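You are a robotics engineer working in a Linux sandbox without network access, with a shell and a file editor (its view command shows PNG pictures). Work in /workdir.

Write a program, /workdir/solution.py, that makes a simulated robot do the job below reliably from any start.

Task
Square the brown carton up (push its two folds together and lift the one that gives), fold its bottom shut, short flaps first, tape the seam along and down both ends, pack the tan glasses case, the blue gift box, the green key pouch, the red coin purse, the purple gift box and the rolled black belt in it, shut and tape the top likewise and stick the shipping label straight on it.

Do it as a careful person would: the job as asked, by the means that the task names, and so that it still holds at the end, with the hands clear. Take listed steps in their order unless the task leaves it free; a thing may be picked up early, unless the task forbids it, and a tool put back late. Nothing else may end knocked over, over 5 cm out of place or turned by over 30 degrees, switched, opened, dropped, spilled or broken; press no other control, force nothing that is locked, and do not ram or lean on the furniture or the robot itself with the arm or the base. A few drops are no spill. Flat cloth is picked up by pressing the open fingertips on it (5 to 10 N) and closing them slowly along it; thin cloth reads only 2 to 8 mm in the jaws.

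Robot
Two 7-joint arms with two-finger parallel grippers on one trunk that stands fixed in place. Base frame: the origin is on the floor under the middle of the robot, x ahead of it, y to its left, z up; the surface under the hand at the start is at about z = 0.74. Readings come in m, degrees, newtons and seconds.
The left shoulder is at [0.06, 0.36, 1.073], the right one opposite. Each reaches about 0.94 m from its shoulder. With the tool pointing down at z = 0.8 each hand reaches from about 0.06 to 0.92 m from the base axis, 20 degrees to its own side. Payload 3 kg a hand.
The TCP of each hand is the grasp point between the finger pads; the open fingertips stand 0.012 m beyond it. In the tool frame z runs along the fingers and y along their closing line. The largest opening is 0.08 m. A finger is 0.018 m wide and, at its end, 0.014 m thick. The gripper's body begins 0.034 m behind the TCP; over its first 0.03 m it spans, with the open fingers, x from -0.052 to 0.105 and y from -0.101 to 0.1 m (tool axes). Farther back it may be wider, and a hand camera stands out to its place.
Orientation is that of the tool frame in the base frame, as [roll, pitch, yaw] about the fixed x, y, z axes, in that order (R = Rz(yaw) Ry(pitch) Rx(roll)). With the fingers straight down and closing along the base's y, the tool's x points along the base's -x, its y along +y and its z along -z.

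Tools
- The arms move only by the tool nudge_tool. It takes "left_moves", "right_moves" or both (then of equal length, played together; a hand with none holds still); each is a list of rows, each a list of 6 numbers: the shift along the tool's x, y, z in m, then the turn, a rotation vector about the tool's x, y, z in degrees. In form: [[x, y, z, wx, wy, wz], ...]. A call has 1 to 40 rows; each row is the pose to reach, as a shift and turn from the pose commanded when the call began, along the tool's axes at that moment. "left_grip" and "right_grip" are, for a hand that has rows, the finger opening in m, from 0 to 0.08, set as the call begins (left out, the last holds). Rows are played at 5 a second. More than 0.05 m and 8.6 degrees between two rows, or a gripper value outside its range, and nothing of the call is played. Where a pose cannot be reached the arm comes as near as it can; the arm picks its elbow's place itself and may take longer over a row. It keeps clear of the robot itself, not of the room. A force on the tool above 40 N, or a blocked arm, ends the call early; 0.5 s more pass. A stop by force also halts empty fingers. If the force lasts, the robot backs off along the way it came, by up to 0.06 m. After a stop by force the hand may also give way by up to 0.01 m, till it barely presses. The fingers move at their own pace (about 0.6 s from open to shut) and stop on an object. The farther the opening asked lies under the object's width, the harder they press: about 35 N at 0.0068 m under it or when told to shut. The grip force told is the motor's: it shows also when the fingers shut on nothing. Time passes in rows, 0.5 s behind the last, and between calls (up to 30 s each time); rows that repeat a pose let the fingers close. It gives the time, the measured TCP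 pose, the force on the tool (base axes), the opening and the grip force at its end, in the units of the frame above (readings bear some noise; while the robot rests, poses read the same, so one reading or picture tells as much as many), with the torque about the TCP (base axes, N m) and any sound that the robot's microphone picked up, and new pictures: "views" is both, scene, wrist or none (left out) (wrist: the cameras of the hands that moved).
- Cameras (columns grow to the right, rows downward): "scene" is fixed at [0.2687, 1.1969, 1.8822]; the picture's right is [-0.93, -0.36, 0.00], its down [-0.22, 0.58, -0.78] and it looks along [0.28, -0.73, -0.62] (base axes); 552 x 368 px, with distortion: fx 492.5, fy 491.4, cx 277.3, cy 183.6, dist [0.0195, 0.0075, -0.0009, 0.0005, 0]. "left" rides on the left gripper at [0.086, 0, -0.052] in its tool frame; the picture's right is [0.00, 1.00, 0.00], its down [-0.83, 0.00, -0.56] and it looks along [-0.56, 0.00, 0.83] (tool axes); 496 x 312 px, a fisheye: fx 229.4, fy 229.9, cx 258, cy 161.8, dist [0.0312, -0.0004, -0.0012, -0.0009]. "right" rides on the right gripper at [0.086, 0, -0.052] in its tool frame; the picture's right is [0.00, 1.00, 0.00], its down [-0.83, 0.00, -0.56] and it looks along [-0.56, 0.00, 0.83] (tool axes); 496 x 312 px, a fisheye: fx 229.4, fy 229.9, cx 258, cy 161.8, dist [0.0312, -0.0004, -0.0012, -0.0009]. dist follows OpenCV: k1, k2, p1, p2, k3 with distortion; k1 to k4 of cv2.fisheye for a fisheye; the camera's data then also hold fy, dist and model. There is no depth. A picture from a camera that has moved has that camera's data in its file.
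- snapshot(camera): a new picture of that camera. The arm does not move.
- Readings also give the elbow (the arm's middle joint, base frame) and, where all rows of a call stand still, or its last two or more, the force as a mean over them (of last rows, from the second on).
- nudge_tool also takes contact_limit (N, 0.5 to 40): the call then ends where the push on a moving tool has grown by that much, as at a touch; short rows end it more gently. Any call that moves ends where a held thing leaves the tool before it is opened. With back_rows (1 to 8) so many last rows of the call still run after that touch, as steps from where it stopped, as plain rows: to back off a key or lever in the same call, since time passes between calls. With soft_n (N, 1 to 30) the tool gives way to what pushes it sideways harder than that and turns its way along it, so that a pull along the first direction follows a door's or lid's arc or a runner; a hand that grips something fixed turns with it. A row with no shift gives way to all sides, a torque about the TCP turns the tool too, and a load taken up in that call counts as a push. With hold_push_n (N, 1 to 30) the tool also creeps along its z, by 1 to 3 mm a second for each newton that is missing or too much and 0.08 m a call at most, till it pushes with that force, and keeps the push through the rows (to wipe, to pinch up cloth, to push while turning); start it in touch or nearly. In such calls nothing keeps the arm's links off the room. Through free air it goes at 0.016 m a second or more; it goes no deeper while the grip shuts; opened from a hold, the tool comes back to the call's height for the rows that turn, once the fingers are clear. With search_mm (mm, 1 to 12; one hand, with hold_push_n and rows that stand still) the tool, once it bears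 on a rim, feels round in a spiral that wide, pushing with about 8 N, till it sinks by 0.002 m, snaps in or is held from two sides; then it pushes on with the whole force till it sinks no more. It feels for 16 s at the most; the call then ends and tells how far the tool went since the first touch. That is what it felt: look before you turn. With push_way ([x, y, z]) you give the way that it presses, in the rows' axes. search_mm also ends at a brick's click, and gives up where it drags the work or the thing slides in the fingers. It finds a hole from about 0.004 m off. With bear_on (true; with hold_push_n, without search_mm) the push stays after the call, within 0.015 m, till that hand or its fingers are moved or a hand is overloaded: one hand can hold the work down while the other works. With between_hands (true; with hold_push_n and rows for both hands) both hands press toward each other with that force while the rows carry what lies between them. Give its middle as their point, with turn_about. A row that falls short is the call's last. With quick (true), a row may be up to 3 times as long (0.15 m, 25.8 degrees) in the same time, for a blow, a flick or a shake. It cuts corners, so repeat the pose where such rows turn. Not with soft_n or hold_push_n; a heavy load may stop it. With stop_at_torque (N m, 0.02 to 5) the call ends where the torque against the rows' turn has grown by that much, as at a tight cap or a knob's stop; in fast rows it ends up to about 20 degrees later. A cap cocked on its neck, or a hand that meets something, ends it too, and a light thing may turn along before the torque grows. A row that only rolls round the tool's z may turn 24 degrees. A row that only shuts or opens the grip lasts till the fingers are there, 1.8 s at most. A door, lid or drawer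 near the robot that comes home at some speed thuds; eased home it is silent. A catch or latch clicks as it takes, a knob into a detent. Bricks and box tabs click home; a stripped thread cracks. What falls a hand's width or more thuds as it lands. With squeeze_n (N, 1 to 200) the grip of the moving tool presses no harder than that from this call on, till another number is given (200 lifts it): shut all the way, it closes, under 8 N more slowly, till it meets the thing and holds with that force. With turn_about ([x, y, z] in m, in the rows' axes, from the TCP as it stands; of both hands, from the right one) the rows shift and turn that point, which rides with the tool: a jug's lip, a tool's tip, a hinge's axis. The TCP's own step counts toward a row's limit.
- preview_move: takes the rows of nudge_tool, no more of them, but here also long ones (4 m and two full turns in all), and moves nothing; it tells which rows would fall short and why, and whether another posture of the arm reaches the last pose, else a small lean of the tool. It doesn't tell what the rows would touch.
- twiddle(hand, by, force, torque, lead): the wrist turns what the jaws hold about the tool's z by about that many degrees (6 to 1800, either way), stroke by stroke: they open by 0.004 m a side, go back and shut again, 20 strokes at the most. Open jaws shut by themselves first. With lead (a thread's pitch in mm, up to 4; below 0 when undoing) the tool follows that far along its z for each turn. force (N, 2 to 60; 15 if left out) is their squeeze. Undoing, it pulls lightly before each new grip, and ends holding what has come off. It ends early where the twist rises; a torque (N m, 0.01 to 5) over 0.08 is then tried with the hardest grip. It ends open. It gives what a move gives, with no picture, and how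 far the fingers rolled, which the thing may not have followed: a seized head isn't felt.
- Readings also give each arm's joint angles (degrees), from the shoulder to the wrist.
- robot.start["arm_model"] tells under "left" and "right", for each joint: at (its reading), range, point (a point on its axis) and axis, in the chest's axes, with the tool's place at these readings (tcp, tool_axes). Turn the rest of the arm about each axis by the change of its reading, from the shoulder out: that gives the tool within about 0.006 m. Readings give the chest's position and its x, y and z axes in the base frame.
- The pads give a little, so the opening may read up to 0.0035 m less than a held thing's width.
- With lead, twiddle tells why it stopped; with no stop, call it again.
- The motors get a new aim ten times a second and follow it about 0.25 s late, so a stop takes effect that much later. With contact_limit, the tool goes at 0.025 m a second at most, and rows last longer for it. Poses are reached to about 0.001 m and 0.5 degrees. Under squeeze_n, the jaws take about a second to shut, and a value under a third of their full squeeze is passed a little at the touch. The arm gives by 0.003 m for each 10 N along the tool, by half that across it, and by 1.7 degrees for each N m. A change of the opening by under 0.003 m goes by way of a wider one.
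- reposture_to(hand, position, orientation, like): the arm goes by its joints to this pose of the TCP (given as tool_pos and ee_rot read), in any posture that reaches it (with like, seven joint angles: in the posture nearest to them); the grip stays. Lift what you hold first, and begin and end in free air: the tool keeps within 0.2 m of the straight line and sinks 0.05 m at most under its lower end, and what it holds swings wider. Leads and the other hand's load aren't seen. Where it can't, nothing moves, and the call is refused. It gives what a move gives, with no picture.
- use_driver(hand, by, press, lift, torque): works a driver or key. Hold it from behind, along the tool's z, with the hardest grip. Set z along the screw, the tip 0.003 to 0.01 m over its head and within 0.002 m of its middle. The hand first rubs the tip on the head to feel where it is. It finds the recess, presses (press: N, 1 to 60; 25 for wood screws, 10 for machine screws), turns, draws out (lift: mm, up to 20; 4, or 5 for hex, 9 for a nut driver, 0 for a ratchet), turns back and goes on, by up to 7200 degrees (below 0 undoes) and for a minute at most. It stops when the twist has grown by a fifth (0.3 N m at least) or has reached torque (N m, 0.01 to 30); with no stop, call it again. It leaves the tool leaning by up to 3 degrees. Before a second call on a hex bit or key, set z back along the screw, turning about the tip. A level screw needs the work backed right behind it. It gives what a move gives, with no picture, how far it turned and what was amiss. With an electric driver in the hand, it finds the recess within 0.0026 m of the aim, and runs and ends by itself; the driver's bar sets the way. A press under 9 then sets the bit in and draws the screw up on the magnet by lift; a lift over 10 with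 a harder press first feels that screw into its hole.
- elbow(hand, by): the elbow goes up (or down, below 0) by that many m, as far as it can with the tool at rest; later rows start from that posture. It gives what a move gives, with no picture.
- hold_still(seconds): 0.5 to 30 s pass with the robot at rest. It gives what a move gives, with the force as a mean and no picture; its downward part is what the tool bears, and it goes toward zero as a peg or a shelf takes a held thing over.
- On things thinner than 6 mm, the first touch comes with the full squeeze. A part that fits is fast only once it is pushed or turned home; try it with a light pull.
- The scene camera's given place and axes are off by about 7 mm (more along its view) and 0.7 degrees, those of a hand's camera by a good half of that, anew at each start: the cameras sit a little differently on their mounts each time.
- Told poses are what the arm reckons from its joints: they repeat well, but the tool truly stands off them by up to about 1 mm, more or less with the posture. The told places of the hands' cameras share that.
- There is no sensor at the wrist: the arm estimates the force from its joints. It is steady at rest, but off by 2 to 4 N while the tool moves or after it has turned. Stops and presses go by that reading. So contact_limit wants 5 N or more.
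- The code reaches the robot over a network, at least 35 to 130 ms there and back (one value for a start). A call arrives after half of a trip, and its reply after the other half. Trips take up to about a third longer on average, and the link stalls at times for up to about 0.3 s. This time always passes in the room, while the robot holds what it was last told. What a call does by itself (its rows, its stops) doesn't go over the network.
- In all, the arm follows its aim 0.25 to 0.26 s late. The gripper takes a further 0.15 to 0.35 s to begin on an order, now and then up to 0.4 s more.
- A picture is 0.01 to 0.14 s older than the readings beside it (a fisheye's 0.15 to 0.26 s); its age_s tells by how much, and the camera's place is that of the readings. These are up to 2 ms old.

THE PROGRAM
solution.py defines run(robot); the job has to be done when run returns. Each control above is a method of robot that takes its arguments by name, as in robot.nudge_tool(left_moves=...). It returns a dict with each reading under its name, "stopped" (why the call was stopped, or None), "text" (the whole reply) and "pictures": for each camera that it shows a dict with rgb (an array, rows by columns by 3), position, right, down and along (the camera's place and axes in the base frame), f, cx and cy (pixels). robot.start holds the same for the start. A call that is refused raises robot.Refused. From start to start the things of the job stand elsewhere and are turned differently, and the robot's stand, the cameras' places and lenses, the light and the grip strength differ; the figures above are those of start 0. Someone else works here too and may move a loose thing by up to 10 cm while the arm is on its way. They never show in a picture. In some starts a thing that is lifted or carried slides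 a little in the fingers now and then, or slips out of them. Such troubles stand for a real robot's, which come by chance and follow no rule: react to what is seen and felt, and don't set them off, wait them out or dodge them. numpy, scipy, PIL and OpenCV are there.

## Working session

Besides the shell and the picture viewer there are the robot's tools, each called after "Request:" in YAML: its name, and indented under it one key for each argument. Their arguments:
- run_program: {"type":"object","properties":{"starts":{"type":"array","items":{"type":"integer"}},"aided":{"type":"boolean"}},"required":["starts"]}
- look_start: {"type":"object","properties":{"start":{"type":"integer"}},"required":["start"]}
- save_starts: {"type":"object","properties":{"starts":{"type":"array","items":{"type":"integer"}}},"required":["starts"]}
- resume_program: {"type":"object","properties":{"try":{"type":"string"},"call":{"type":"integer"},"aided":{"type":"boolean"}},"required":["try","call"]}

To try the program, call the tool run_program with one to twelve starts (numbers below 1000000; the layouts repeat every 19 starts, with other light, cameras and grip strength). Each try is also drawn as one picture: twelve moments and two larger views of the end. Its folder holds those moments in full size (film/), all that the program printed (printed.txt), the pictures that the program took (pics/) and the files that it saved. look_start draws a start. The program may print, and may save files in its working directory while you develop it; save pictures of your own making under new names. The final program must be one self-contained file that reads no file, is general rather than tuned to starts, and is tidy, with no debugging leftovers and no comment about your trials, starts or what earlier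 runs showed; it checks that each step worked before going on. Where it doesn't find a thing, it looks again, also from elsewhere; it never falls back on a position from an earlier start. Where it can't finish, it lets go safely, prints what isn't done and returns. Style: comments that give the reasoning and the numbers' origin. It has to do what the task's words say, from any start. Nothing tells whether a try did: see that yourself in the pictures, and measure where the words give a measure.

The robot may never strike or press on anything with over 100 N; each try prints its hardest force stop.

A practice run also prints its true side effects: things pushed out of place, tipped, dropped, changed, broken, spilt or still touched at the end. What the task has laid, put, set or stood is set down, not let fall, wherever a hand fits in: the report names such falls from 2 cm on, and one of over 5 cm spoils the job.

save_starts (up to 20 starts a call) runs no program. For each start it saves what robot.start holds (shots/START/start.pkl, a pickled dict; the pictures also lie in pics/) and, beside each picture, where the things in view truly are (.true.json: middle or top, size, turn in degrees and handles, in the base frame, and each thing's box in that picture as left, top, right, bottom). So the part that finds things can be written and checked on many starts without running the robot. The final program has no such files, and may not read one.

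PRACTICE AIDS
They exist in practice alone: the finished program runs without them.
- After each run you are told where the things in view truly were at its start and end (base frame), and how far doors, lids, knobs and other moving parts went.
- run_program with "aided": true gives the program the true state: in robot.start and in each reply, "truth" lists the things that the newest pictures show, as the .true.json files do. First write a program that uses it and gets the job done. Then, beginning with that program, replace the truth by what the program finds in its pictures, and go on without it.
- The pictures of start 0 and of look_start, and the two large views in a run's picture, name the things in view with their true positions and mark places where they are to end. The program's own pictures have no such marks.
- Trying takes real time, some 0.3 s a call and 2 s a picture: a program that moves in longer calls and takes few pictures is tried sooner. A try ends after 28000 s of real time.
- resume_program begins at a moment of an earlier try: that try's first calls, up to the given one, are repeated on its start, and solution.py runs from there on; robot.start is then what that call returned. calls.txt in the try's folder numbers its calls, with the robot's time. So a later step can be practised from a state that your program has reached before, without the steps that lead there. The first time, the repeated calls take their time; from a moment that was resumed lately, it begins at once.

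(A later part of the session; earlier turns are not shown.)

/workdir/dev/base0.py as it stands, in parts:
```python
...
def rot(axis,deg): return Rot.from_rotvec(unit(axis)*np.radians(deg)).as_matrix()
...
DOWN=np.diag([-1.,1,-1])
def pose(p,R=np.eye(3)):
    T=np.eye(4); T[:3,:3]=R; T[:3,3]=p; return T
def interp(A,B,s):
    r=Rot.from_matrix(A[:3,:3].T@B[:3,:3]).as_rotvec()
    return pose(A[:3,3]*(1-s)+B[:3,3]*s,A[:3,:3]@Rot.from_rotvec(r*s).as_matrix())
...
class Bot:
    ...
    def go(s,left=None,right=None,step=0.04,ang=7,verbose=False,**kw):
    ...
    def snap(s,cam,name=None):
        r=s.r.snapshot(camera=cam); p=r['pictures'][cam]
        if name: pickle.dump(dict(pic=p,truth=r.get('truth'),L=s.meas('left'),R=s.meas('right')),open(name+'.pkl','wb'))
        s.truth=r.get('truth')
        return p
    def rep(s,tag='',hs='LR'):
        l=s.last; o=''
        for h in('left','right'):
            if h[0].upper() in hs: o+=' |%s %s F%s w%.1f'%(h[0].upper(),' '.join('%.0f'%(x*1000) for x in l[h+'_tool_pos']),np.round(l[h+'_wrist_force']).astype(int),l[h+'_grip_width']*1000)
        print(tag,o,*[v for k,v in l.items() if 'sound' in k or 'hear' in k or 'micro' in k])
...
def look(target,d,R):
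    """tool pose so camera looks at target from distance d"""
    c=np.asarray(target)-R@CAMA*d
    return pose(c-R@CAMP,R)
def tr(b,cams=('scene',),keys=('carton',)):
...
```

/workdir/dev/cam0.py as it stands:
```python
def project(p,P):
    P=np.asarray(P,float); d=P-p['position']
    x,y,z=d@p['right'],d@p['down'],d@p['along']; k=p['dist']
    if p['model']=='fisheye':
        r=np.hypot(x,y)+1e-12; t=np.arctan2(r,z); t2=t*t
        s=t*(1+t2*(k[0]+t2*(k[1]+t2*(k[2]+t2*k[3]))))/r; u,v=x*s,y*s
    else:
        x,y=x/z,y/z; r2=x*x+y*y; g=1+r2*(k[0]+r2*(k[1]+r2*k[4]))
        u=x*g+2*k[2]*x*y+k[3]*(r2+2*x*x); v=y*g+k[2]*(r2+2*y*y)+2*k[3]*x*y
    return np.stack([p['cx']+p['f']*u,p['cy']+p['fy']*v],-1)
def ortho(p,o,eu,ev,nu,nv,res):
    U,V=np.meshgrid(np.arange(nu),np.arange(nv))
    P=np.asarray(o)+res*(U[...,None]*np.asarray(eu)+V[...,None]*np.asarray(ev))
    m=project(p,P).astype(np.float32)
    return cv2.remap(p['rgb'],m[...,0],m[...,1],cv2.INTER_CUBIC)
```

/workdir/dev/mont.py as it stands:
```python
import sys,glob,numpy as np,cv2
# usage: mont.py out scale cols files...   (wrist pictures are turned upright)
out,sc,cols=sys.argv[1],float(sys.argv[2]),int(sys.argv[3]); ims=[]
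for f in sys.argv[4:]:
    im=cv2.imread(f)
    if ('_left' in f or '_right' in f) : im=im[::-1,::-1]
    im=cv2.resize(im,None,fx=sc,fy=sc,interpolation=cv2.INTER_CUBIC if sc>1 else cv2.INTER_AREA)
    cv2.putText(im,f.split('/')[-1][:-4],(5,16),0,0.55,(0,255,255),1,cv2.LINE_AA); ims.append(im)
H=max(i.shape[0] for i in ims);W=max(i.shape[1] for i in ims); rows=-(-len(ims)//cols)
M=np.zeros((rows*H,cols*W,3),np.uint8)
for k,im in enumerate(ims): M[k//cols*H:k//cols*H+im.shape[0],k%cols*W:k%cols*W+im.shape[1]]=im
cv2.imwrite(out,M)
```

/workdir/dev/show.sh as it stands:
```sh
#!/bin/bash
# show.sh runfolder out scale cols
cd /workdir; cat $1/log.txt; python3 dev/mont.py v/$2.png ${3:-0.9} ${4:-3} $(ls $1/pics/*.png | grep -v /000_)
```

Request:
resume_program:
  try: "005_start2"
  call: 16
  aided: true

```text
start 2: the program ran to its end; ended at 43 s after 19 calls; force stops 0; side effects: none; picture: runs/013_start2/film.png
truly, at the start (base frame, m): brown carton middle [0.738, 0.035, 0.742], turned -90.0 degrees; tan glasses case middle [0.737, 0.368, 0.756], turned 106.0 degrees; brown carton inside top [0.693, 0.035, 0.828], turned -90.0 degrees; blue gift box middle [0.707, -0.547, 0.751], turned -17.0 degrees; green key pouch middle [0.595, -0.501, 0.751], turned 97.0 degrees; red coin purse middle [0.735, 0.24, 0.752], turned -167.0 degrees; purple gift box middle [0.88, -0.517, 0.754], turned 151.0 degrees; rolled black belt middle [0.64, 0.277, 0.755], turned 103.0 degrees; shipping label middle [0.848, 0.3, 0.815], turned -90.0 degrees; brown carton right bottom flap middle [0.648, -0.17, 0.745], turned to -0.0 degrees (shut 90.0, open 0.0); brown carton back bottom flap middle [0.644, -0.135, 0.752], turned to 0.0 degrees (shut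 90.0, open 0.0); brown carton left bottom flap middle [0.648, 0.07, 0.749], turned to 0.0 degrees (shut 90.0, open 0.0); brown carton back wall middle [0.738, -0.135, 0.752], turned to 178.0 degrees (shut 90.0, open 0.0); brown carton front bottom flap middle [0.644, 0.035, 0.742], turned to 0.0 degrees (shut 90.0, open 0.0); red tape gun middle [0.752, -0.35, 0.769], turned 0.0 degrees; brown carton left wall middle [0.738, 0.07, 0.749], turned to 2.0 degrees (shut 90.0, open 0.0)
truly, at the end (base frame, m): brown carton middle [0.74, 0.12, 0.742], turned -90.0 degrees; tan glasses case middle [0.737, 0.368, 0.756], turned 106.0 degrees; brown carton inside top [0.695, 0.12, 0.828], turned -90.0 degrees; blue gift box middle [0.707, -0.547, 0.751], turned -17.0 degrees; green key pouch middle [0.595, -0.501, 0.751], turned 97.0 degrees; red coin purse middle [0.736, 0.267, 0.752], turned -180.0 degrees; purple gift box middle [0.88, -0.517, 0.754], turned 151.0 degrees; rolled black belt middle [0.64, 0.277, 0.755], turned 103.0 degrees; shipping label middle [0.848, 0.3, 0.815], turned -90.0 degrees; red tape gun middle [0.752, -0.355, 0.769], turned 0.0 degrees; brown carton back bottom flap middle [0.646, -0.012, 0.852], turned to -0.0 degrees (shut 90.0, open 0.0); brown carton right wall middle [0.74, -0.067, 0.796], turned to 38.8 degrees (shut 90.0, open 0.0); brown carton right bottom flap middle [0.65, -0.067, 0.796], turned to 0.2 degrees (shut 90.0, open 0.0); brown carton right top flap middle [0.83, -0.067, 0.795], turned to -0.1 degrees (shut 90.0, open 0.0); brown carton back wall middle [0.74, -0.012, 0.852], turned to 141.2 degrees (shut 90.0, open 0.0); brown carton back top flap middle [0.834, -0.012, 0.852], turned to 0.1 degrees (shut 90.0,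 open 0.0)
truly, parts that move: brown carton right bottom flap turns from 90 (shut) to 0 (open) degrees: -0 at the start, -0 to 0.2 on the way, 0.2 at the end; brown carton back bottom flap turns from 90 (shut) to 0 (open) degrees: 0 at the start, 0 to 0 on the way, -0 at the end; brown carton left bottom flap turns from 90 (shut) to 0 (open) degrees: 0 at the start, 0 to 0 on the way, -0 at the end; brown carton back wall turns from 90 (shut) to 0 (open) degrees: 178 at the start, 79.7 to 178 on the way, 141.2 at the end; brown carton front bottom flap turns from 90 (shut) to 0 (open) degrees: 0 at the start, 0 to 0.7 on the way, 0.7 at the end; brown carton left wall turns from 90 (shut) to 0 (open) degrees: 2 at the start, 2 to 100.3 on the way, 97.1 at the end; brown carton left top flap turns from 90 (shut) to 0 (open) degrees: 0 at the start, 0 to 0 on the way, 0 at the end; brown carton back top flap turns from 90 (shut) to 0 (open) degrees: 0.1 at the start, 0.1 to 0.1 on the way, 0.1 at the end
```

```bash
cd /workdir && dev/show.sh runs/013_start2 a 0.8 3
```

```text
start  |L 712 31 757 F[1 5 0] w19.5 |R 712 -260 910 F[ 1  0 -2] w20.3
  |L 711 31 756 F[ 2  4 -1] w19.5 |R 712 -243 904 F[0 0 0] w20.3
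down  |L 712 32 757 F[ 1  5 -2] w19.5 |R 712 -244 870 F[ 0 -4  2] w20.3
press  |L 712 32 757 F[ 1  5 -2] w19.5 |R 712 -244 866 F[ 2 -5  1] w20.3
left off  |L 451 -19 932 F[-1  6 -6] w19.5 |R 711 -242 866 F[0 0 1] w20.3
   TRUTH right wall=97.2; right bottom flap=0.2; right top flap=-0.1; back wall=82.8; front bottom flap=0.7
120  |R 711 -183 862 F[1 0 0] w19.9
   TRUTH right wall=53.7; back wall=126.3
150  |R 712 -139 818 F[-1 -4  2] w19.9
   TRUTH right wall=39.5; back wall=140.5
135  |R 712 -156 844 F[1 0 0] w20.3
   TRUTH right wall=38.8; back wall=141.2
120  |R 712 -182 864 F[ 1  1 -1] w20.3
   TRUTH right wall=38.8; back wall=141.2
105  |R 711 -211 876 F[ 1  1 -1] w20.3
   TRUTH right wall=38.8; back wall=141.2
90  |R 712 -243 880 F[ 1  0 -2] w20.3
   TRUTH right wall=38.8; back wall=141.2
75  |R 712 -276 876 F[2 0 0] w20.3
   TRUTH right wall=38.8; back wall=141.2
```

View /workdir/v/a.png

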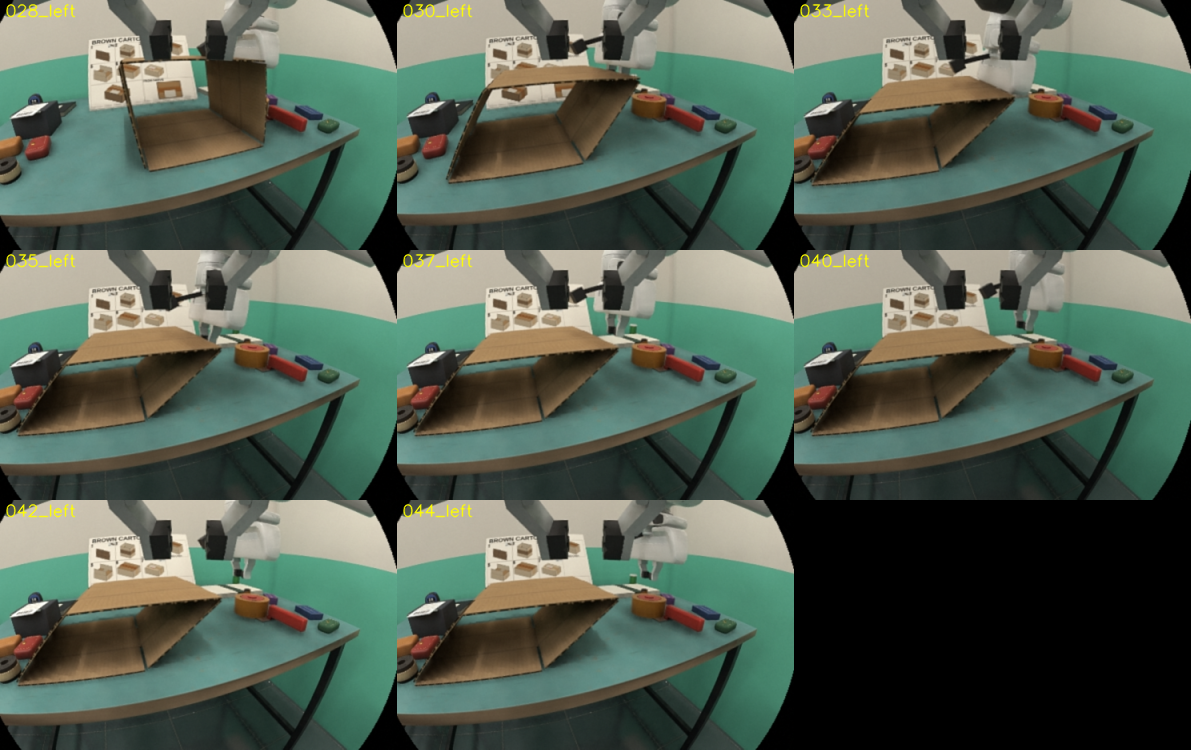

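```bash
cd /workdir && cat > dev/lay.py <<'EOF'
import json,glob,numpy as np,cv2
def things(s):
    d={}
    for f in sorted(glob.glob(f'/workdir/shots/{s}/pics/*.true.json')):
        for t in json.load(open(f))['things']: d[t['name']]=t
    return d
if __name__=='__main__':
    ims=[]
    for s in range(19):
        d=things(s); S=260; im=np.full((170,400,3),255,np.uint8)
        px=lambda p:(int(200-p[1]*S),int(165-(p[0]-0.45)*S))
        def rect(c,l,w,yaw,col):
            a=np.radians(yaw);u=np.array([np.cos(a),np.sin(a)]);v=np.array([-u[1],u[0]])
            cv2.fillPoly(im,[np.array([px(np.array(c[:2])+u*l/2*i+v*w/2*j) for i,j in((1,1),(1,-1),(-1,-1),(-1,1))])],col,cv2.LINE_AA);return u,v
        for x in(0.54,0.7,1.0): cv2.line(im,px((x,.75)),px((x,-.75)),(200,200,200))
        for y in(-.4,-.2,0,.2,.4): cv2.line(im,px((.5,y)),px((1.05,y)),(200,200,200))
        c=d['brown carton'];u,v=rect(c['centre'],.24,.1,c['yaw'],(0,0,0));m=np.array(c['centre'][:2])+u*.085
        rect(m,.41,.268,c['yaw'],(140,190,220));rect(m,.41,.1,c['yaw'],(100,150,190))
        for n,col in(('tan glasses case',(0,140,255)),('blue gift box',(255,0,0)),('green key pouch',(0,160,0)),('red coin purse',(0,0,255)),('purple gift box',(200,0,160)),('rolled black belt',(0,0,0))):
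            if n in d: rect(d[n]['centre'],*d[n]['size'][:2],d[n]['yaw'],col)
        if 'shipping label' in d:
            l=d['shipping label'];u,v=rect(l['centre'],.076,.114,l['yaw'],(0,0,0));rect(np.array(l['centre'][:2])+v*.026,.11,.12,l['yaw'],(80,80,80));rect(l['centre'],.076,.114,l['yaw'],(220,220,220))
        if 'red tape gun' in d:
            g=d['red tape gun'];a=np.radians(g['yaw']);u=np.array([np.cos(a),np.sin(a)]);v=np.array([-u[1],u[0]]);o=np.array(g['centre'][:2])-.052*u-.017*v
            rect(o-.04*u,.12,.022,g['yaw'],(60,60,220));cv2.circle(im,px(o+.089*u+.026*v),int(.055*S),(40,100,180),-1);cv2.circle(im,px(o+.196*u-.034*v),4,(0,0,0),-1)
        cv2.putText(im,str(s),(3,18),0,.6,(0,0,0),2);cv2.rectangle(im,(0,0),(399,169),(0,0,0));ims.append(im)
    ims.append(ims[0]*0+255)
    cv2.imwrite('/workdir/v/a.png',np.vstack([np.hstack(ims[i:i+4]) for i in range(0,20,4)]))
EOF
python3 dev/lay.py
```

```text
Traceback (most recent call last):
  File "/workdir/dev/lay.py", line 17, in <module>
    c=d['brown carton'];u,v=rect(c['centre'],.24,.1,c['yaw'],(0,0,0));m=np.array(c['centre'][:2])+u*.085
      ~^^^^^^^^^^^^^^^^
KeyError: 'brown carton'
```

View /workdir/v/a.png

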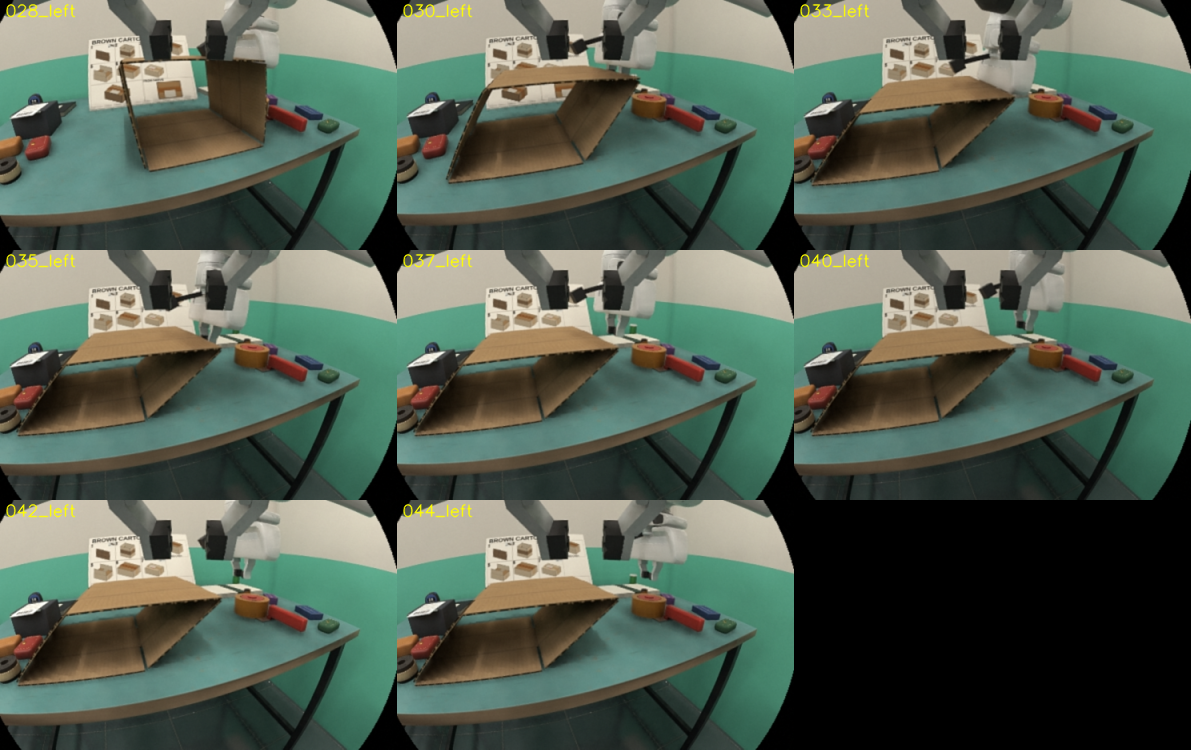

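```bash
cd /workdir && python3 - <<'EOF'
s=open('dev/lay.py').read()
s=s.replace("    return d\n","""    if 'brown carton' not in d:
        t=d['brown carton inside'];a=np.radians(t['yaw']+90);d['brown carton']=dict(yaw=t['yaw'],centre=list(np.array(t['top'])+.045*np.array([np.cos(a),np.sin(a),0])))
    return d
""")
open('dev/lay.py','w').write(s)
EOF
python3 dev/lay.py
```

```text
(no output)
```

View /workdir/v/a.png

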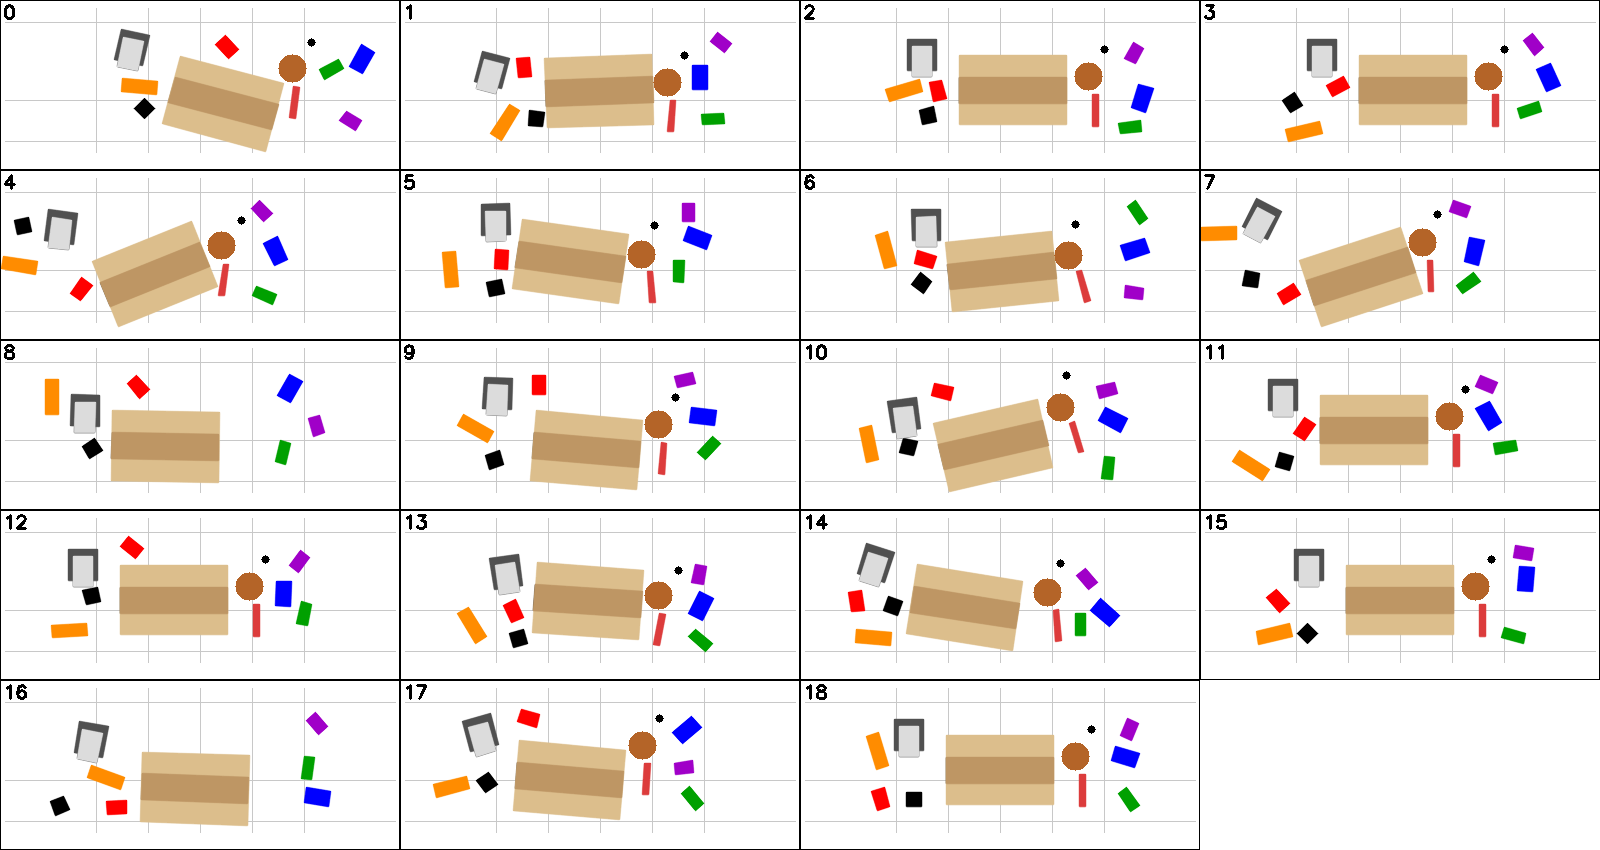

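```bash
cd /workdir
cat > dev/e4.py <<'EOF'
A,B=0.236,0.166
def hand(b):
    b.go(left=pose([0.6,0.15,1.0],DOWN),right=look([0.575,0.15,1.07],0.27,rot(Z,90)@rot(Y,-55.8)@DOWN)); b.snap('right','h1')
    b.go(left=pose([0.575,0.15,1.0],rot(Z,90)@DOWN)); b.snap('right','h2')
    b.go(left=pose([0.575,0.02,1.08],rot(Z,-90)@DOWN)); b.snap('right','h3')
    b.go(left=pose([0.575,0.10,1.08],rot(Z,-90)@DOWN))
    b.go(left=pose([0.60,0.09,1.05],DOWN)); b.snap('right','h4')
def square(b):
    # slide nearer
    b.go(left=look([0.62,-0.05,0.78],0.38,rot(Z,-30)@rot(Y,-5)@DOWN),right=pose([0.738,-0.13,0.80],DOWN))
    b.go(right=pose([0.738,-0.13,0.763],DOWN),step=0.01); b.rep('press')
    b.go(right=pose([0.62,-0.13,0.763],DOWN),step=0.02); b.rep('slid')
    b.go(right=pose([0.62,-0.13,0.82],DOWN)); tr(b,('left',),('wall','carton inside'))
    x=0.62; yl=0.155; yr=-0.256; w=0.07
    RL=rot(X,-10)@rot(Z,-90)@DOWN
    pts=np.array([[-0.009,0,0.012],[-0.052,0,-0.05],[-0.052,0,-0.1]])@RL.T
    def tl(y,th,pre):
        t=np.radians(th); z=0.7545
        need=[y-pts[0,1]]+[y-(z+p[2]-0.744)/np.tan(t)-p[1] for p in pts[1:]]
        return pose([x,max(need)-pre,z],RL)
    def tR(y,z,t,zc=0.004):
        R=rot(X,t)@DOWN; return pose(np.array([x,y,z])-R@np.array([0,-w/2,zc]),R)
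    up=pose([0,0,0.08])
    b.go(left=up@tl(yl,2,-0.008),right=up@tR(yr-0.008,0.753,14),left_grip=0.04,right_grip=w)
    b.go(left=tl(yl,2,-0.008),right=tR(yr-0.008,0.753,14),step=0.02); b.rep('down')
    b.go(left=tl(yl,2,0.008),right=tR(yr+0.006,0.753,14),step=0.005); b.rep('pre')
    def P(th):
        t=np.radians(th); d=B*(1-np.cos(t)); pre=np.interp(th,[30,60],[0.007,0.002])
        tilt=np.interp(th,[20,90],[14,35])
        y=yr+0.25*d; z=0.748+0.168*np.sin(t)      # outer corner
        R=rot(X,tilt)@DOWN
        # inner tip on the top wall, outer tip (or pad) on the right wall
        dz=w*np.sin(np.radians(tilt)); ang=max(np.radians(th),np.radians(90-tilt))
        return tl(yl-0.75*d,th,pre),tR(y+dz/np.tan(ang)+pre,max(0.7455,z-dz+np.interp(th,[50,90],[0.005,0.002])),tilt,0.012)
    p=2
    for th in (20,35,50,70,90):
        W=[P(a) for a in np.linspace(p,th,7)[1:]]; p=th
        b.go(left=[w_[0] for w_ in W],right=[w_[1] for w_ in W],step=0.015); b.rep(str(th))
        tr(b,('right',),('wall',))
    for k in range(3):
        b.go(right=pose([0,0,-0.003])@b.cmd['right']); b.rep('dn')
    b.go(left=[pose([0,0.03,0.06])@b.cmd['left'],pose([0.5,0.25,0.95],rot(Z,-45)@DOWN),look([0.55,-0.08,0.82],0.32,rot(Z,-20)@rot(Y,-35)@DOWN)],step=0.03); b.rep('left off')
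    tr(b,('left',),('wall','front bottom'))
def run(robot):
    b=Bot(robot); k=robot.start['left_tool_pos'][1]
    if abs(k-0.2195)<1e-3: hand(b)
    else: square(b)
EOF
cat dev/base0.py dev/e4.py > solution.py
```

```text
(no output)
```

Request:
run_program:
  starts: [2,15]
  aided: true

```text
start 2: the program ran to its end; ended at 29 s after 23 calls; force stops 0; side effects: order carton right is still touched; order carton back is still touched; picture: runs/014_start2/film.png
truly, at the start (base frame, m): brown carton middle [0.738, 0.035, 0.742], turned -90.0 degrees; tan glasses case middle [0.737, 0.368, 0.756], turned 106.0 degrees; brown carton inside top [0.693, 0.035, 0.828], turned -90.0 degrees; blue gift box middle [0.707, -0.547, 0.751], turned -17.0 degrees; green key pouch middle [0.595, -0.501, 0.751], turned 97.0 degrees; red coin purse middle [0.735, 0.24, 0.752], turned -167.0 degrees; purple gift box middle [0.88, -0.517, 0.754], turned 151.0 degrees; rolled black belt middle [0.64, 0.277, 0.755], turned 103.0 degrees; shipping label middle [0.848, 0.3, 0.815], turned -90.0 degrees; brown carton right bottom flap middle [0.648, -0.17, 0.745], turned to -0.0 degrees (shut 90.0, open 0.0); brown carton back bottom flap middle [0.644, -0.135, 0.752], turned to 0.0 degrees (shut 90.0, open 0.0); brown carton left bottom flap middle [0.648, 0.07, 0.749], turned to 0.0 degrees (shut 90.0, open 0.0); brown carton back wall middle [0.738, -0.135, 0.752], turned to 178.0 degrees (shut 90.0, open 0.0); brown carton front bottom flap middle [0.644, 0.035, 0.742], turned to 0.0 degrees (shut 90.0, open 0.0); red tape gun middle [0.752, -0.35, 0.769], turned 0.0 degrees; brown carton left wall middle [0.738, 0.07, 0.749], turned to 2.0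 degrees (shut 90.0, open 0.0)
truly, at the end (base frame, m): brown carton middle [0.653, -0.104, 0.742], turned -94.0 degrees; tan glasses case middle [0.737, 0.368, 0.756], turned 106.0 degrees; brown carton inside top [0.609, -0.1, 0.828], turned -94.0 degrees; blue gift box middle [0.707, -0.547, 0.751], turned -17.0 degrees; green key pouch middle [0.595, -0.501, 0.751], turned 97.0 degrees; red coin purse middle [0.735, 0.24, 0.752], turned -167.0 degrees; purple gift box middle [0.88, -0.517, 0.754], turned 151.0 degrees; rolled black belt middle [0.64, 0.277, 0.755], turned 103.0 degrees; shipping label middle [0.848, 0.3, 0.815], turned -90.0 degrees; brown carton right wall middle [0.645, -0.217, 0.828], turned to 95.7 degrees (shut 90.0, open 0.0); brown carton right bottom flap middle [0.555, -0.21, 0.828], turned to -0.0 degrees (shut 90.0, open 0.0); brown carton back wall middle [0.654, -0.087, 0.915], turned to 84.3 degrees (shut 90.0, open 0.0); brown carton back bottom flap middle [0.561, -0.08, 0.915], turned to 0.0 degrees (shut 90.0, open 0.0); brown carton right top flap middle [0.734, -0.223, 0.828], turned to -0.0 degrees (shut 90.0, open 0.0); brown carton back top flap middle [0.748, -0.094, 0.915], turned to 0.0 degrees (shut 90.0, open 0.0); brown carton front bottom flap middle [0.56, -0.096, 0.742], turned to 0.7 degrees (shut 90.0, open 0.0)
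truly, parts that move: brown carton right bottom flap turns from 90 (shut) to 0 (open) degrees: -0 at the start, -0 to -0 on the way, -0 at the end; brown carton back bottom flap turns from 90 (shut) to 0 (open) degrees: 0 at the start, 0 to 0 on the way, 0 at the end; brown carton left bottom flap turns from 90 (shut) to 0 (open) degrees: 0 at the start, 0 to 4.3 on the way, 2.8 at the end; brown carton back wall turns from 90 (shut) to 0 (open) degrees: 178 at the start, 84.1 to 178 on the way, 84.3 at the end; brown carton front bottom flap turns from 90 (shut) to 0 (open) degrees: 0 at the start, -0.1 to 0.7 on the way, 0.7 at the end; brown carton left wall turns from 90 (shut) to 0 (open) degrees: 2 at the start, 2 to 95.5 on the way, 95.5 at the end; brown carton back top flap turns from 90 (shut) to 0 (open) degrees: 0 at the start, 0 to 0 on the way, 0 at the end; brown carton front top flap turns from 90 (shut) to 0 (open) degrees: 0 at the start, 0 to 0 on the way, 0 at the end

start 15: the program ran to its end; ended at 18 s after 9 calls; force stops 1, the hardest at 48 N; side effects: none; picture: runs/014_start15/film.png
truly, at the start (base frame, m): brown carton middle [0.738, 0.085, 0.742], turned -90.0 degrees; tan glasses case middle [0.608, 0.483, 0.756], turned -77.0 degrees; brown carton inside top [0.693, 0.085, 0.828], turned -90.0 degrees; blue gift box middle [0.819, -0.485, 0.751], turned 177.0 degrees; green key pouch middle [0.603, -0.438, 0.751], turned 75.0 degrees; red coin purse middle [0.736, 0.469, 0.752], turned 40.0 degrees; purple gift box middle [0.919, -0.475, 0.754], turned -99.0 degrees; rolled black belt middle [0.61, 0.356, 0.755], turned -43.0 degrees; shipping label middle [0.848, 0.35, 0.815], turned -90.0 degrees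; brown carton back bottom flap middle [0.644, -0.085, 0.752], turned to 0.0 degrees (shut 90.0, open 0.0); brown carton back wall middle [0.738, -0.085, 0.752], turned to 178.0 degrees (shut 90.0, open 0.0); brown carton left bottom flap middle [0.648, 0.12, 0.749], turned to 0.0 degrees (shut 90.0, open 0.0); brown carton front bottom flap middle [0.644, 0.085, 0.742], turned to 0.0 degrees (shut 90.0, open 0.0); red tape gun middle [0.752, -0.3, 0.769], turned 0.0 degrees; brown carton back top flap middle [0.832, -0.085, 0.752], turned to 0.0 degrees (shut 90.0, open 0.0); brown carton left wall middle [0.738, 0.12, 0.749], turned to 2.0 degrees (shut 90.0, open 0.0)
truly, at the end (base frame, m): brown carton middle [0.738, 0.085, 0.742], turned -90.0 degrees; tan glasses case middle [0.608, 0.483, 0.756], turned -77.0 degrees; brown carton inside top [0.693, 0.085, 0.828], turned -90.0 degrees; blue gift box middle [0.819, -0.485, 0.751], turned 177.0 degrees; green key pouch middle [0.603, -0.438, 0.751], turned 75.0 degrees; red coin purse middle [0.736, 0.469, 0.752], turned 40.0 degrees; purple gift box middle [0.919, -0.475, 0.754], turned -99.0 degrees; rolled black belt middle [0.61, 0.356, 0.755], turned -43.0 degrees; shipping label middle [0.848, 0.35, 0.815], turned -90.0 degrees; brown carton left bottom flap middle [0.648, 0.12, 0.749], turned to 0.0 degrees (shut 90.0, open 0.0); brown carton front bottom flap middle [0.644, 0.085, 0.742], turned to 0.0 degrees (shut 90.0, open 0.0); brown carton left wall middle [0.738, 0.12, 0.749], turned to 2.0 degrees (shut 90.0, open 0.0); brown carton back bottom flap middle [0.644, -0.085, 0.752], turned to 0.0 degrees (shut 90.0, open 0.0); brown carton back wall middle [0.738, -0.085, 0.752], turned to 178.0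 degrees (shut 90.0, open 0.0); brown carton left top flap middle [0.828, 0.12, 0.749], turned to 0.0 degrees (shut 90.0, open 0.0); brown carton front top flap middle [0.832, 0.085, 0.742], turned to 0.0 degrees (shut 90.0, open 0.0)
truly, parts that move: brown carton back bottom flap turns from 90 (shut) to 0 (open) degrees: 0 at the start, 0 to 0 on the way, 0 at the end; brown carton back wall turns from 90 (shut) to 0 (open) degrees: 178 at the start, 178 to 178 on the way, 178 at the end; brown carton left bottom flap turns from 90 (shut) to 0 (open) degrees: 0 at the start, 0 to 0 on the way, 0 at the end; brown carton front bottom flap turns from 90 (shut) to 0 (open) degrees: 0 at the start, 0 to 0 on the way, 0 at the end; brown carton back top flap turns from 90 (shut) to 0 (open) degrees: 0 at the start, 0 to 0 on the way, 0 at the end; brown carton left wall turns from 90 (shut) to 0 (open) degrees: 2 at the start, 2 to 2 on the way, 2 at the end; brown carton left top flap turns from 90 (shut) to 0 (open) degrees: 0 at the start, 0 to 0 on the way, 0 at the end; brown carton front top flap turns from 90 (shut) to 0 (open) degrees: 0 at the start, 0 to 0 on the way, 0 at the end
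```

```bash
cd /workdir && cat runs/014_start2/log.txt runs/014_start15/log.txt; python3 - <<'EOF'
import numpy as np,cv2,pickle
exec(open('dev/cam0.py').read())
ims=[]
for n,ax in(('h1',0),('h2',1),('h4',0)):
    d=pickle.load(open(f'runs/014_start15/{n}.pkl','rb'));L=d['L']
    eu=L[:3,ax];ev=L[:3,2];res=0.0005
    o=L[:3,3]-eu*0.125-ev*0.26
    im=ortho(d['pic'],o,eu,ev,520,580,res)[...,::-1].copy()
    for k in range(-12,14,2): u=int((k/100+0.125)/res);cv2.line(im,(u,0),(u,580),(255,255,0) if k else (0,0,255),1);cv2.putText(im,str(k),(u+1,575),0,.35,(0,255,255))
    for k in range(-26,3,2): v=int((k/100+0.26)/res);cv2.line(im,(0,v),(520,v),(255,255,0) if k else (0,0,255),1);cv2.putText(im,str(k),(0,v),0,.35,(0,255,255))
    raw=ortho(d['pic'],o,eu,ev,520,580,res)[...,::-1]
    ims.append((im*0.5+raw*0.5).astype(np.uint8))
cv2.imwrite('v/a.png',np.hstack(ims))
EOF
```

```text
press  |L 490 25 1030 F[ 0 -3  3] w80.0 |R 738 -130 765 F[-2  1  4] w80.0
slid  |L 490 25 1030 F[ 0 -3  3] w80.0 |R 621 -130 765 F[2 2 3] w80.0
   TRUTH brown carton inside [0.607, 0.039, 0.828] yaw -98.0 tilt None; back wall=178; left wall=2
down  |L 620 174 755 F[ 0 -7  7] w40.2 |R 620 -231 765 F[ 0  2 -1] w69.8
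pre  |L 620 166 755 F[-2 14  8] w40.2 |R 622 -226 766 F[  1 -15  -1] w72.2
20  |L 621 162 755 F[-1 19 12] w40.2 |R 623 -222 817 F[  2 -19   3] w72.2
   TRUTH back wall=160.2; left wall=19.8
35  |L 620 146 755 F[-2 15 10] w40.2 |R 623 -214 854 F[  3 -13   5] w71.4
   TRUTH right wall=37.1; back wall=142.9; left wall=37.1
50  |L 620 127 754 F[-2 16 11] w40.2 |R 624 -206 887 F[  3 -13  12] w71.0
   TRUTH right wall=51.3; back wall=128.7; left wall=51.3
70  |L 622 94 757 F[ 2  7 12] w40.2 |R 621 -194 904 F[ 1 -8  0] w71.0
   TRUTH right wall=73; back wall=107; left wall=73
90  |L 620 73 755 F[ 0 -2  8] w40.2 |R 620 -192 908 F[ 1 -2  0] w70.2
   TRUTH right wall=95.2; left wall=95.2; back wall=84.8
dn  |L 620 72 755 F[ 0 -2  7] w40.2 |R 620 -192 906 F[ 2 -1  2] w70.2
dn  |L 620 72 755 F[ 1 -2  7] w40.2 |R 621 -191 906 F[0 0 7] w70.6
dn  |L 620 72 755 F[ 1 -2  7] w40.2 |R 621 -191 905 F[ 0  1 14] w71.4
left off  |L 363 -12 940 F[1 0 2] w40.2 |R 621 -190 905 F[ 1  2 12] w71.8
   TRUTH right wall=95.7; back wall=84.3; front bottom flap=0.7
   ! stops so far: 1, the hardest at 48 N
resync left stopped in row 20 (right hand): the force on the tool passed its limit [5.49000e-02 5.84546e+01]
   ! stops so far: 1, the hardest at 48 N
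   ! stops so far: 1, the hardest at 48 N
```

View /workdir/v/a.png

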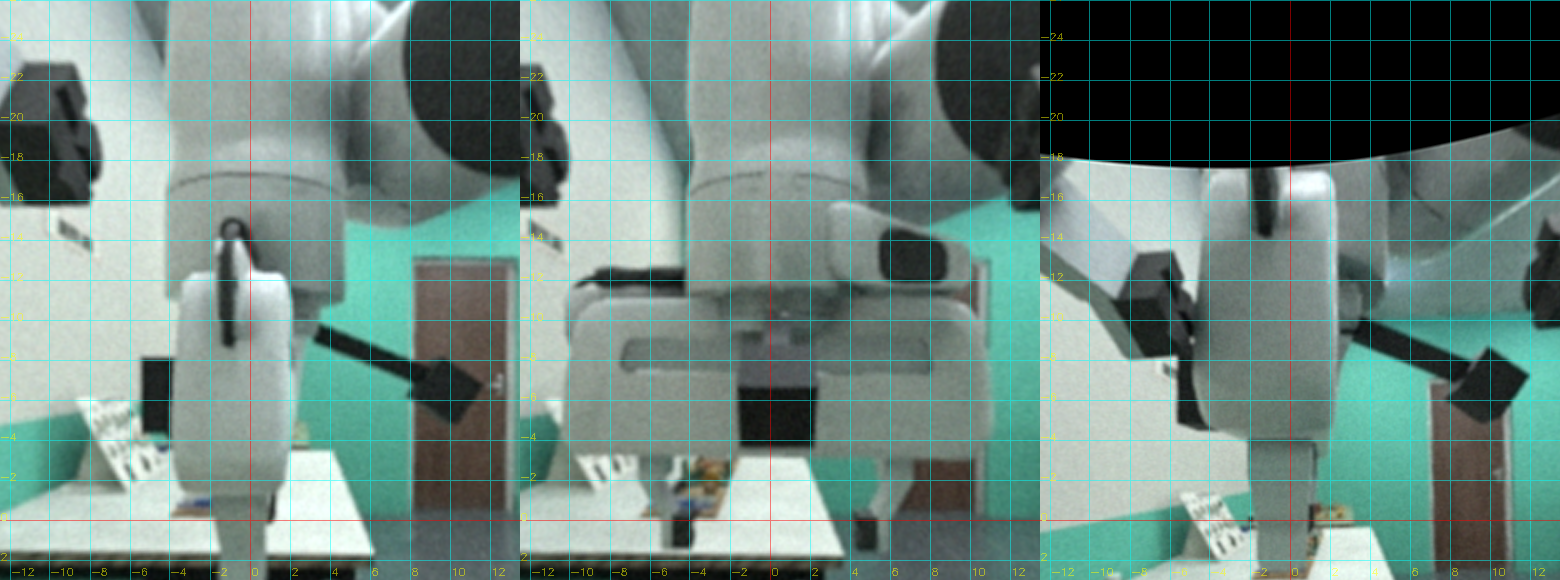

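```bash
cd /workdir
cat > dev/e5.py <<'EOF'
def run(robot):
    b=Bot(robot); w=0.07; B=0.170
    b.cmd['right']=pose([0,0,-0.0045])@b.cmd['right']
    tip=np.array([0,w/2,0.012]); p0=(b.cmd['right']@np.r_[tip,1])[:3]; th0=np.radians(95.7); ey=rot(Z,-4)@Y
    def P(th,lift=0):
        t=np.radians(th); al=np.pi-t; tilt=min(35,np.degrees(al-np.arcsin(0.058*np.sin(al)/w)))
        R=rot(X,tilt)@DOWN
        return pose(p0-ey*B*(np.cos(t)-np.cos(th0))+Z*(B*(np.sin(t)-np.sin(th0))+lift)-R@tip,R)
    p=96
    for th in(115,135,150,135,120,105,90):
        b.go(right=[P(a,0 if th>p else 0.005) for a in np.linspace(p,th,6)[1:]]); p=th; b.rep(str(th),'R'); tr(b,('left',),('right wall','front bottom'))
    b.go(right=pose([0,0,0.05])@b.cmd['right'],step=0.01); tr(b,('left',),('right wall','front bottom'))
    robot.hold_still(seconds=10); tr(b,('left',),('right wall','front bottom'))
EOF
cat dev/base0.py dev/e5.py > solution.py; tail -3 runs/014_start2/calls.txt
```

```text
21 23.6 s nudge_tool
22 28.4 s nudge_tool
23 28.5 s snapshot
```

Request:
resume_program:
  try: "014_start2"
  call: 22
  aided: true

```text
start 2: the program ran to its end; ended at 52 s after 18 calls; force stops 2, the hardest at 52 N; side effects: none; picture: runs/015_start2/film.png
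truly, at the start (base frame, m): brown carton middle [0.738, 0.035, 0.742], turned -90.0 degrees; tan glasses case middle [0.737, 0.368, 0.756], turned 106.0 degrees; brown carton inside top [0.693, 0.035, 0.828], turned -90.0 degrees; blue gift box middle [0.707, -0.547, 0.751], turned -17.0 degrees; green key pouch middle [0.595, -0.501, 0.751], turned 97.0 degrees; red coin purse middle [0.735, 0.24, 0.752], turned -167.0 degrees; purple gift box middle [0.88, -0.517, 0.754], turned 151.0 degrees; rolled black belt middle [0.64, 0.277, 0.755], turned 103.0 degrees; shipping label middle [0.848, 0.3, 0.815], turned -90.0 degrees; brown carton right bottom flap middle [0.648, -0.17, 0.745], turned to -0.0 degrees (shut 90.0, open 0.0); brown carton back bottom flap middle [0.644, -0.135, 0.752], turned to 0.0 degrees (shut 90.0, open 0.0); brown carton left bottom flap middle [0.648, 0.07, 0.749], turned to 0.0 degrees (shut 90.0, open 0.0); brown carton back wall middle [0.738, -0.135, 0.752], turned to 178.0 degrees (shut 90.0, open 0.0); brown carton front bottom flap middle [0.644, 0.035, 0.742], turned to 0.0 degrees (shut 90.0, open 0.0); red tape gun middle [0.752, -0.35, 0.769], turned 0.0 degrees; brown carton left wall middle [0.738, 0.07, 0.749], turned to 2.0 degrees (shut 90.0, open 0.0)
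truly, at the end (base frame, m): brown carton middle [0.65, -0.103, 0.742], turned -93.0 degrees; tan glasses case middle [0.737, 0.368, 0.756], turned 106.0 degrees; brown carton inside top [0.606, -0.101, 0.828], turned -93.0 degrees; blue gift box middle [0.707, -0.547, 0.751], turned -17.0 degrees; green key pouch middle [0.595, -0.501, 0.751], turned 97.0 degrees; red coin purse middle [0.735, 0.24, 0.752], turned -167.0 degrees; purple gift box middle [0.88, -0.517, 0.754], turned 151.0 degrees; rolled black belt middle [0.64, 0.277, 0.755], turned 103.0 degrees; shipping label middle [0.848, 0.3, 0.815], turned -90.0 degrees; brown carton back wall middle [0.649, -0.124, 0.914], turned to 97.3 degrees (shut 90.0, open 0.0); brown carton back bottom flap middle [0.556, -0.12, 0.914], turned to 0.0 degrees (shut 90.0, open 0.0); brown carton right wall middle [0.644, -0.235, 0.828], turned to 82.7 degrees (shut 90.0, open 0.0); brown carton right bottom flap middle [0.554, -0.231, 0.828], turned to -0.0 degrees (shut 90.0, open 0.0); brown carton back top flap middle [0.743, -0.129, 0.914], turned to 0.0 degrees (shut 90.0, open 0.0); brown carton right top flap middle [0.734, -0.24, 0.828], turned to -0.0 degrees (shut 90.0, open 0.0); brown carton left bottom flap middle [0.566, 0.011, 0.828], turned to 1.1 degrees (shut 90.0, open 0.0)
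truly, parts that move: brown carton right bottom flap turns from 90 (shut) to 0 (open) degrees: -0 at the start, -0 to -0 on the way, -0 at the end; brown carton back bottom flap turns from 90 (shut) to 0 (open) degrees: 0 at the start, 0 to 0 on the way, 0 at the end; brown carton left bottom flap turns from 90 (shut) to 0 (open) degrees: 0 at the start, 0 to 4.3 on the way, 1.1 at the end; brown carton back wall turns from 90 (shut) to 0 (open) degrees: 178 at the start, 45 to 178 on the way, 97.3 at the end; brown carton front bottom flap turns from 90 (shut) to 0 (open) degrees: 0 at the start, -0.1 to 0.7 on the way, 0.7 at the end; brown carton left wall turns from 90 (shut) to 0 (open) degrees: 2 at the start, 2 to 116.1 on the way, 116.1 at the end; brown carton back top flap turns from 90 (shut) to 0 (open) degrees: 0 at the start, 0 to 0 on the way, 0 at the end; brown carton front top flap turns from 90 (shut) to 0 (open) degrees: 0 at the start, 0 to 0.2 on the way, 0.2 at the end
```

```bash
cd /workdir && cat runs/015_start2/log.txt; python3 dev/mont.py v/a.png 0.9 3 $(ls runs/015_start2/pics/*.png | grep -v /000_ | sed -n '1p;2p;9p')
```

```text
115  |R 625 -134 901 F[ 1  6 10] w71.0
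   TRUTH right wall=116.2; front bottom flap=0.7
135  |R 629 -91 873 F[-3 -5 16] w69.4
   TRUTH right wall=135; front bottom flap=0.7
   ! stops so far: 1, the hardest at 52 N
resync right stopped in row 4 (right hand): the force on the tool passed its limit  [0.0413 3.9566]
150  |R 634 -76 873 F[0 1 1] w69.8
   TRUTH right wall=135; front bottom flap=0.7
   ! stops so far: 2, the hardest at 52 N
resync right stopped in row 2 (right hand): the force on the tool passed its limit  [0.0207 1.44  ]
135  |R 637 -69 874 F[0 2 4] w70.2
   TRUTH right wall=135; front bottom flap=0.7
   ! stops so far: 2, the hardest at 52 N
120  |R 625 -125 897 F[0 2 0] w69.8
   TRUTH right wall=120.6; front bottom flap=0.7
   ! stops so far: 2, the hardest at 52 N
105  |R 622 -165 910 F[2 3 0] w70.2
   TRUTH right wall=105; front bottom flap=0.7
   ! stops so far: 2, the hardest at 52 N
90  |R 619 -208 908 F[ 2  3 -2] w69.8
   TRUTH right wall=88.8; front bottom flap=0.7
   ! stops so far: 2, the hardest at 52 N
   TRUTH right wall=83.8
   TRUTH right wall=82.7
```

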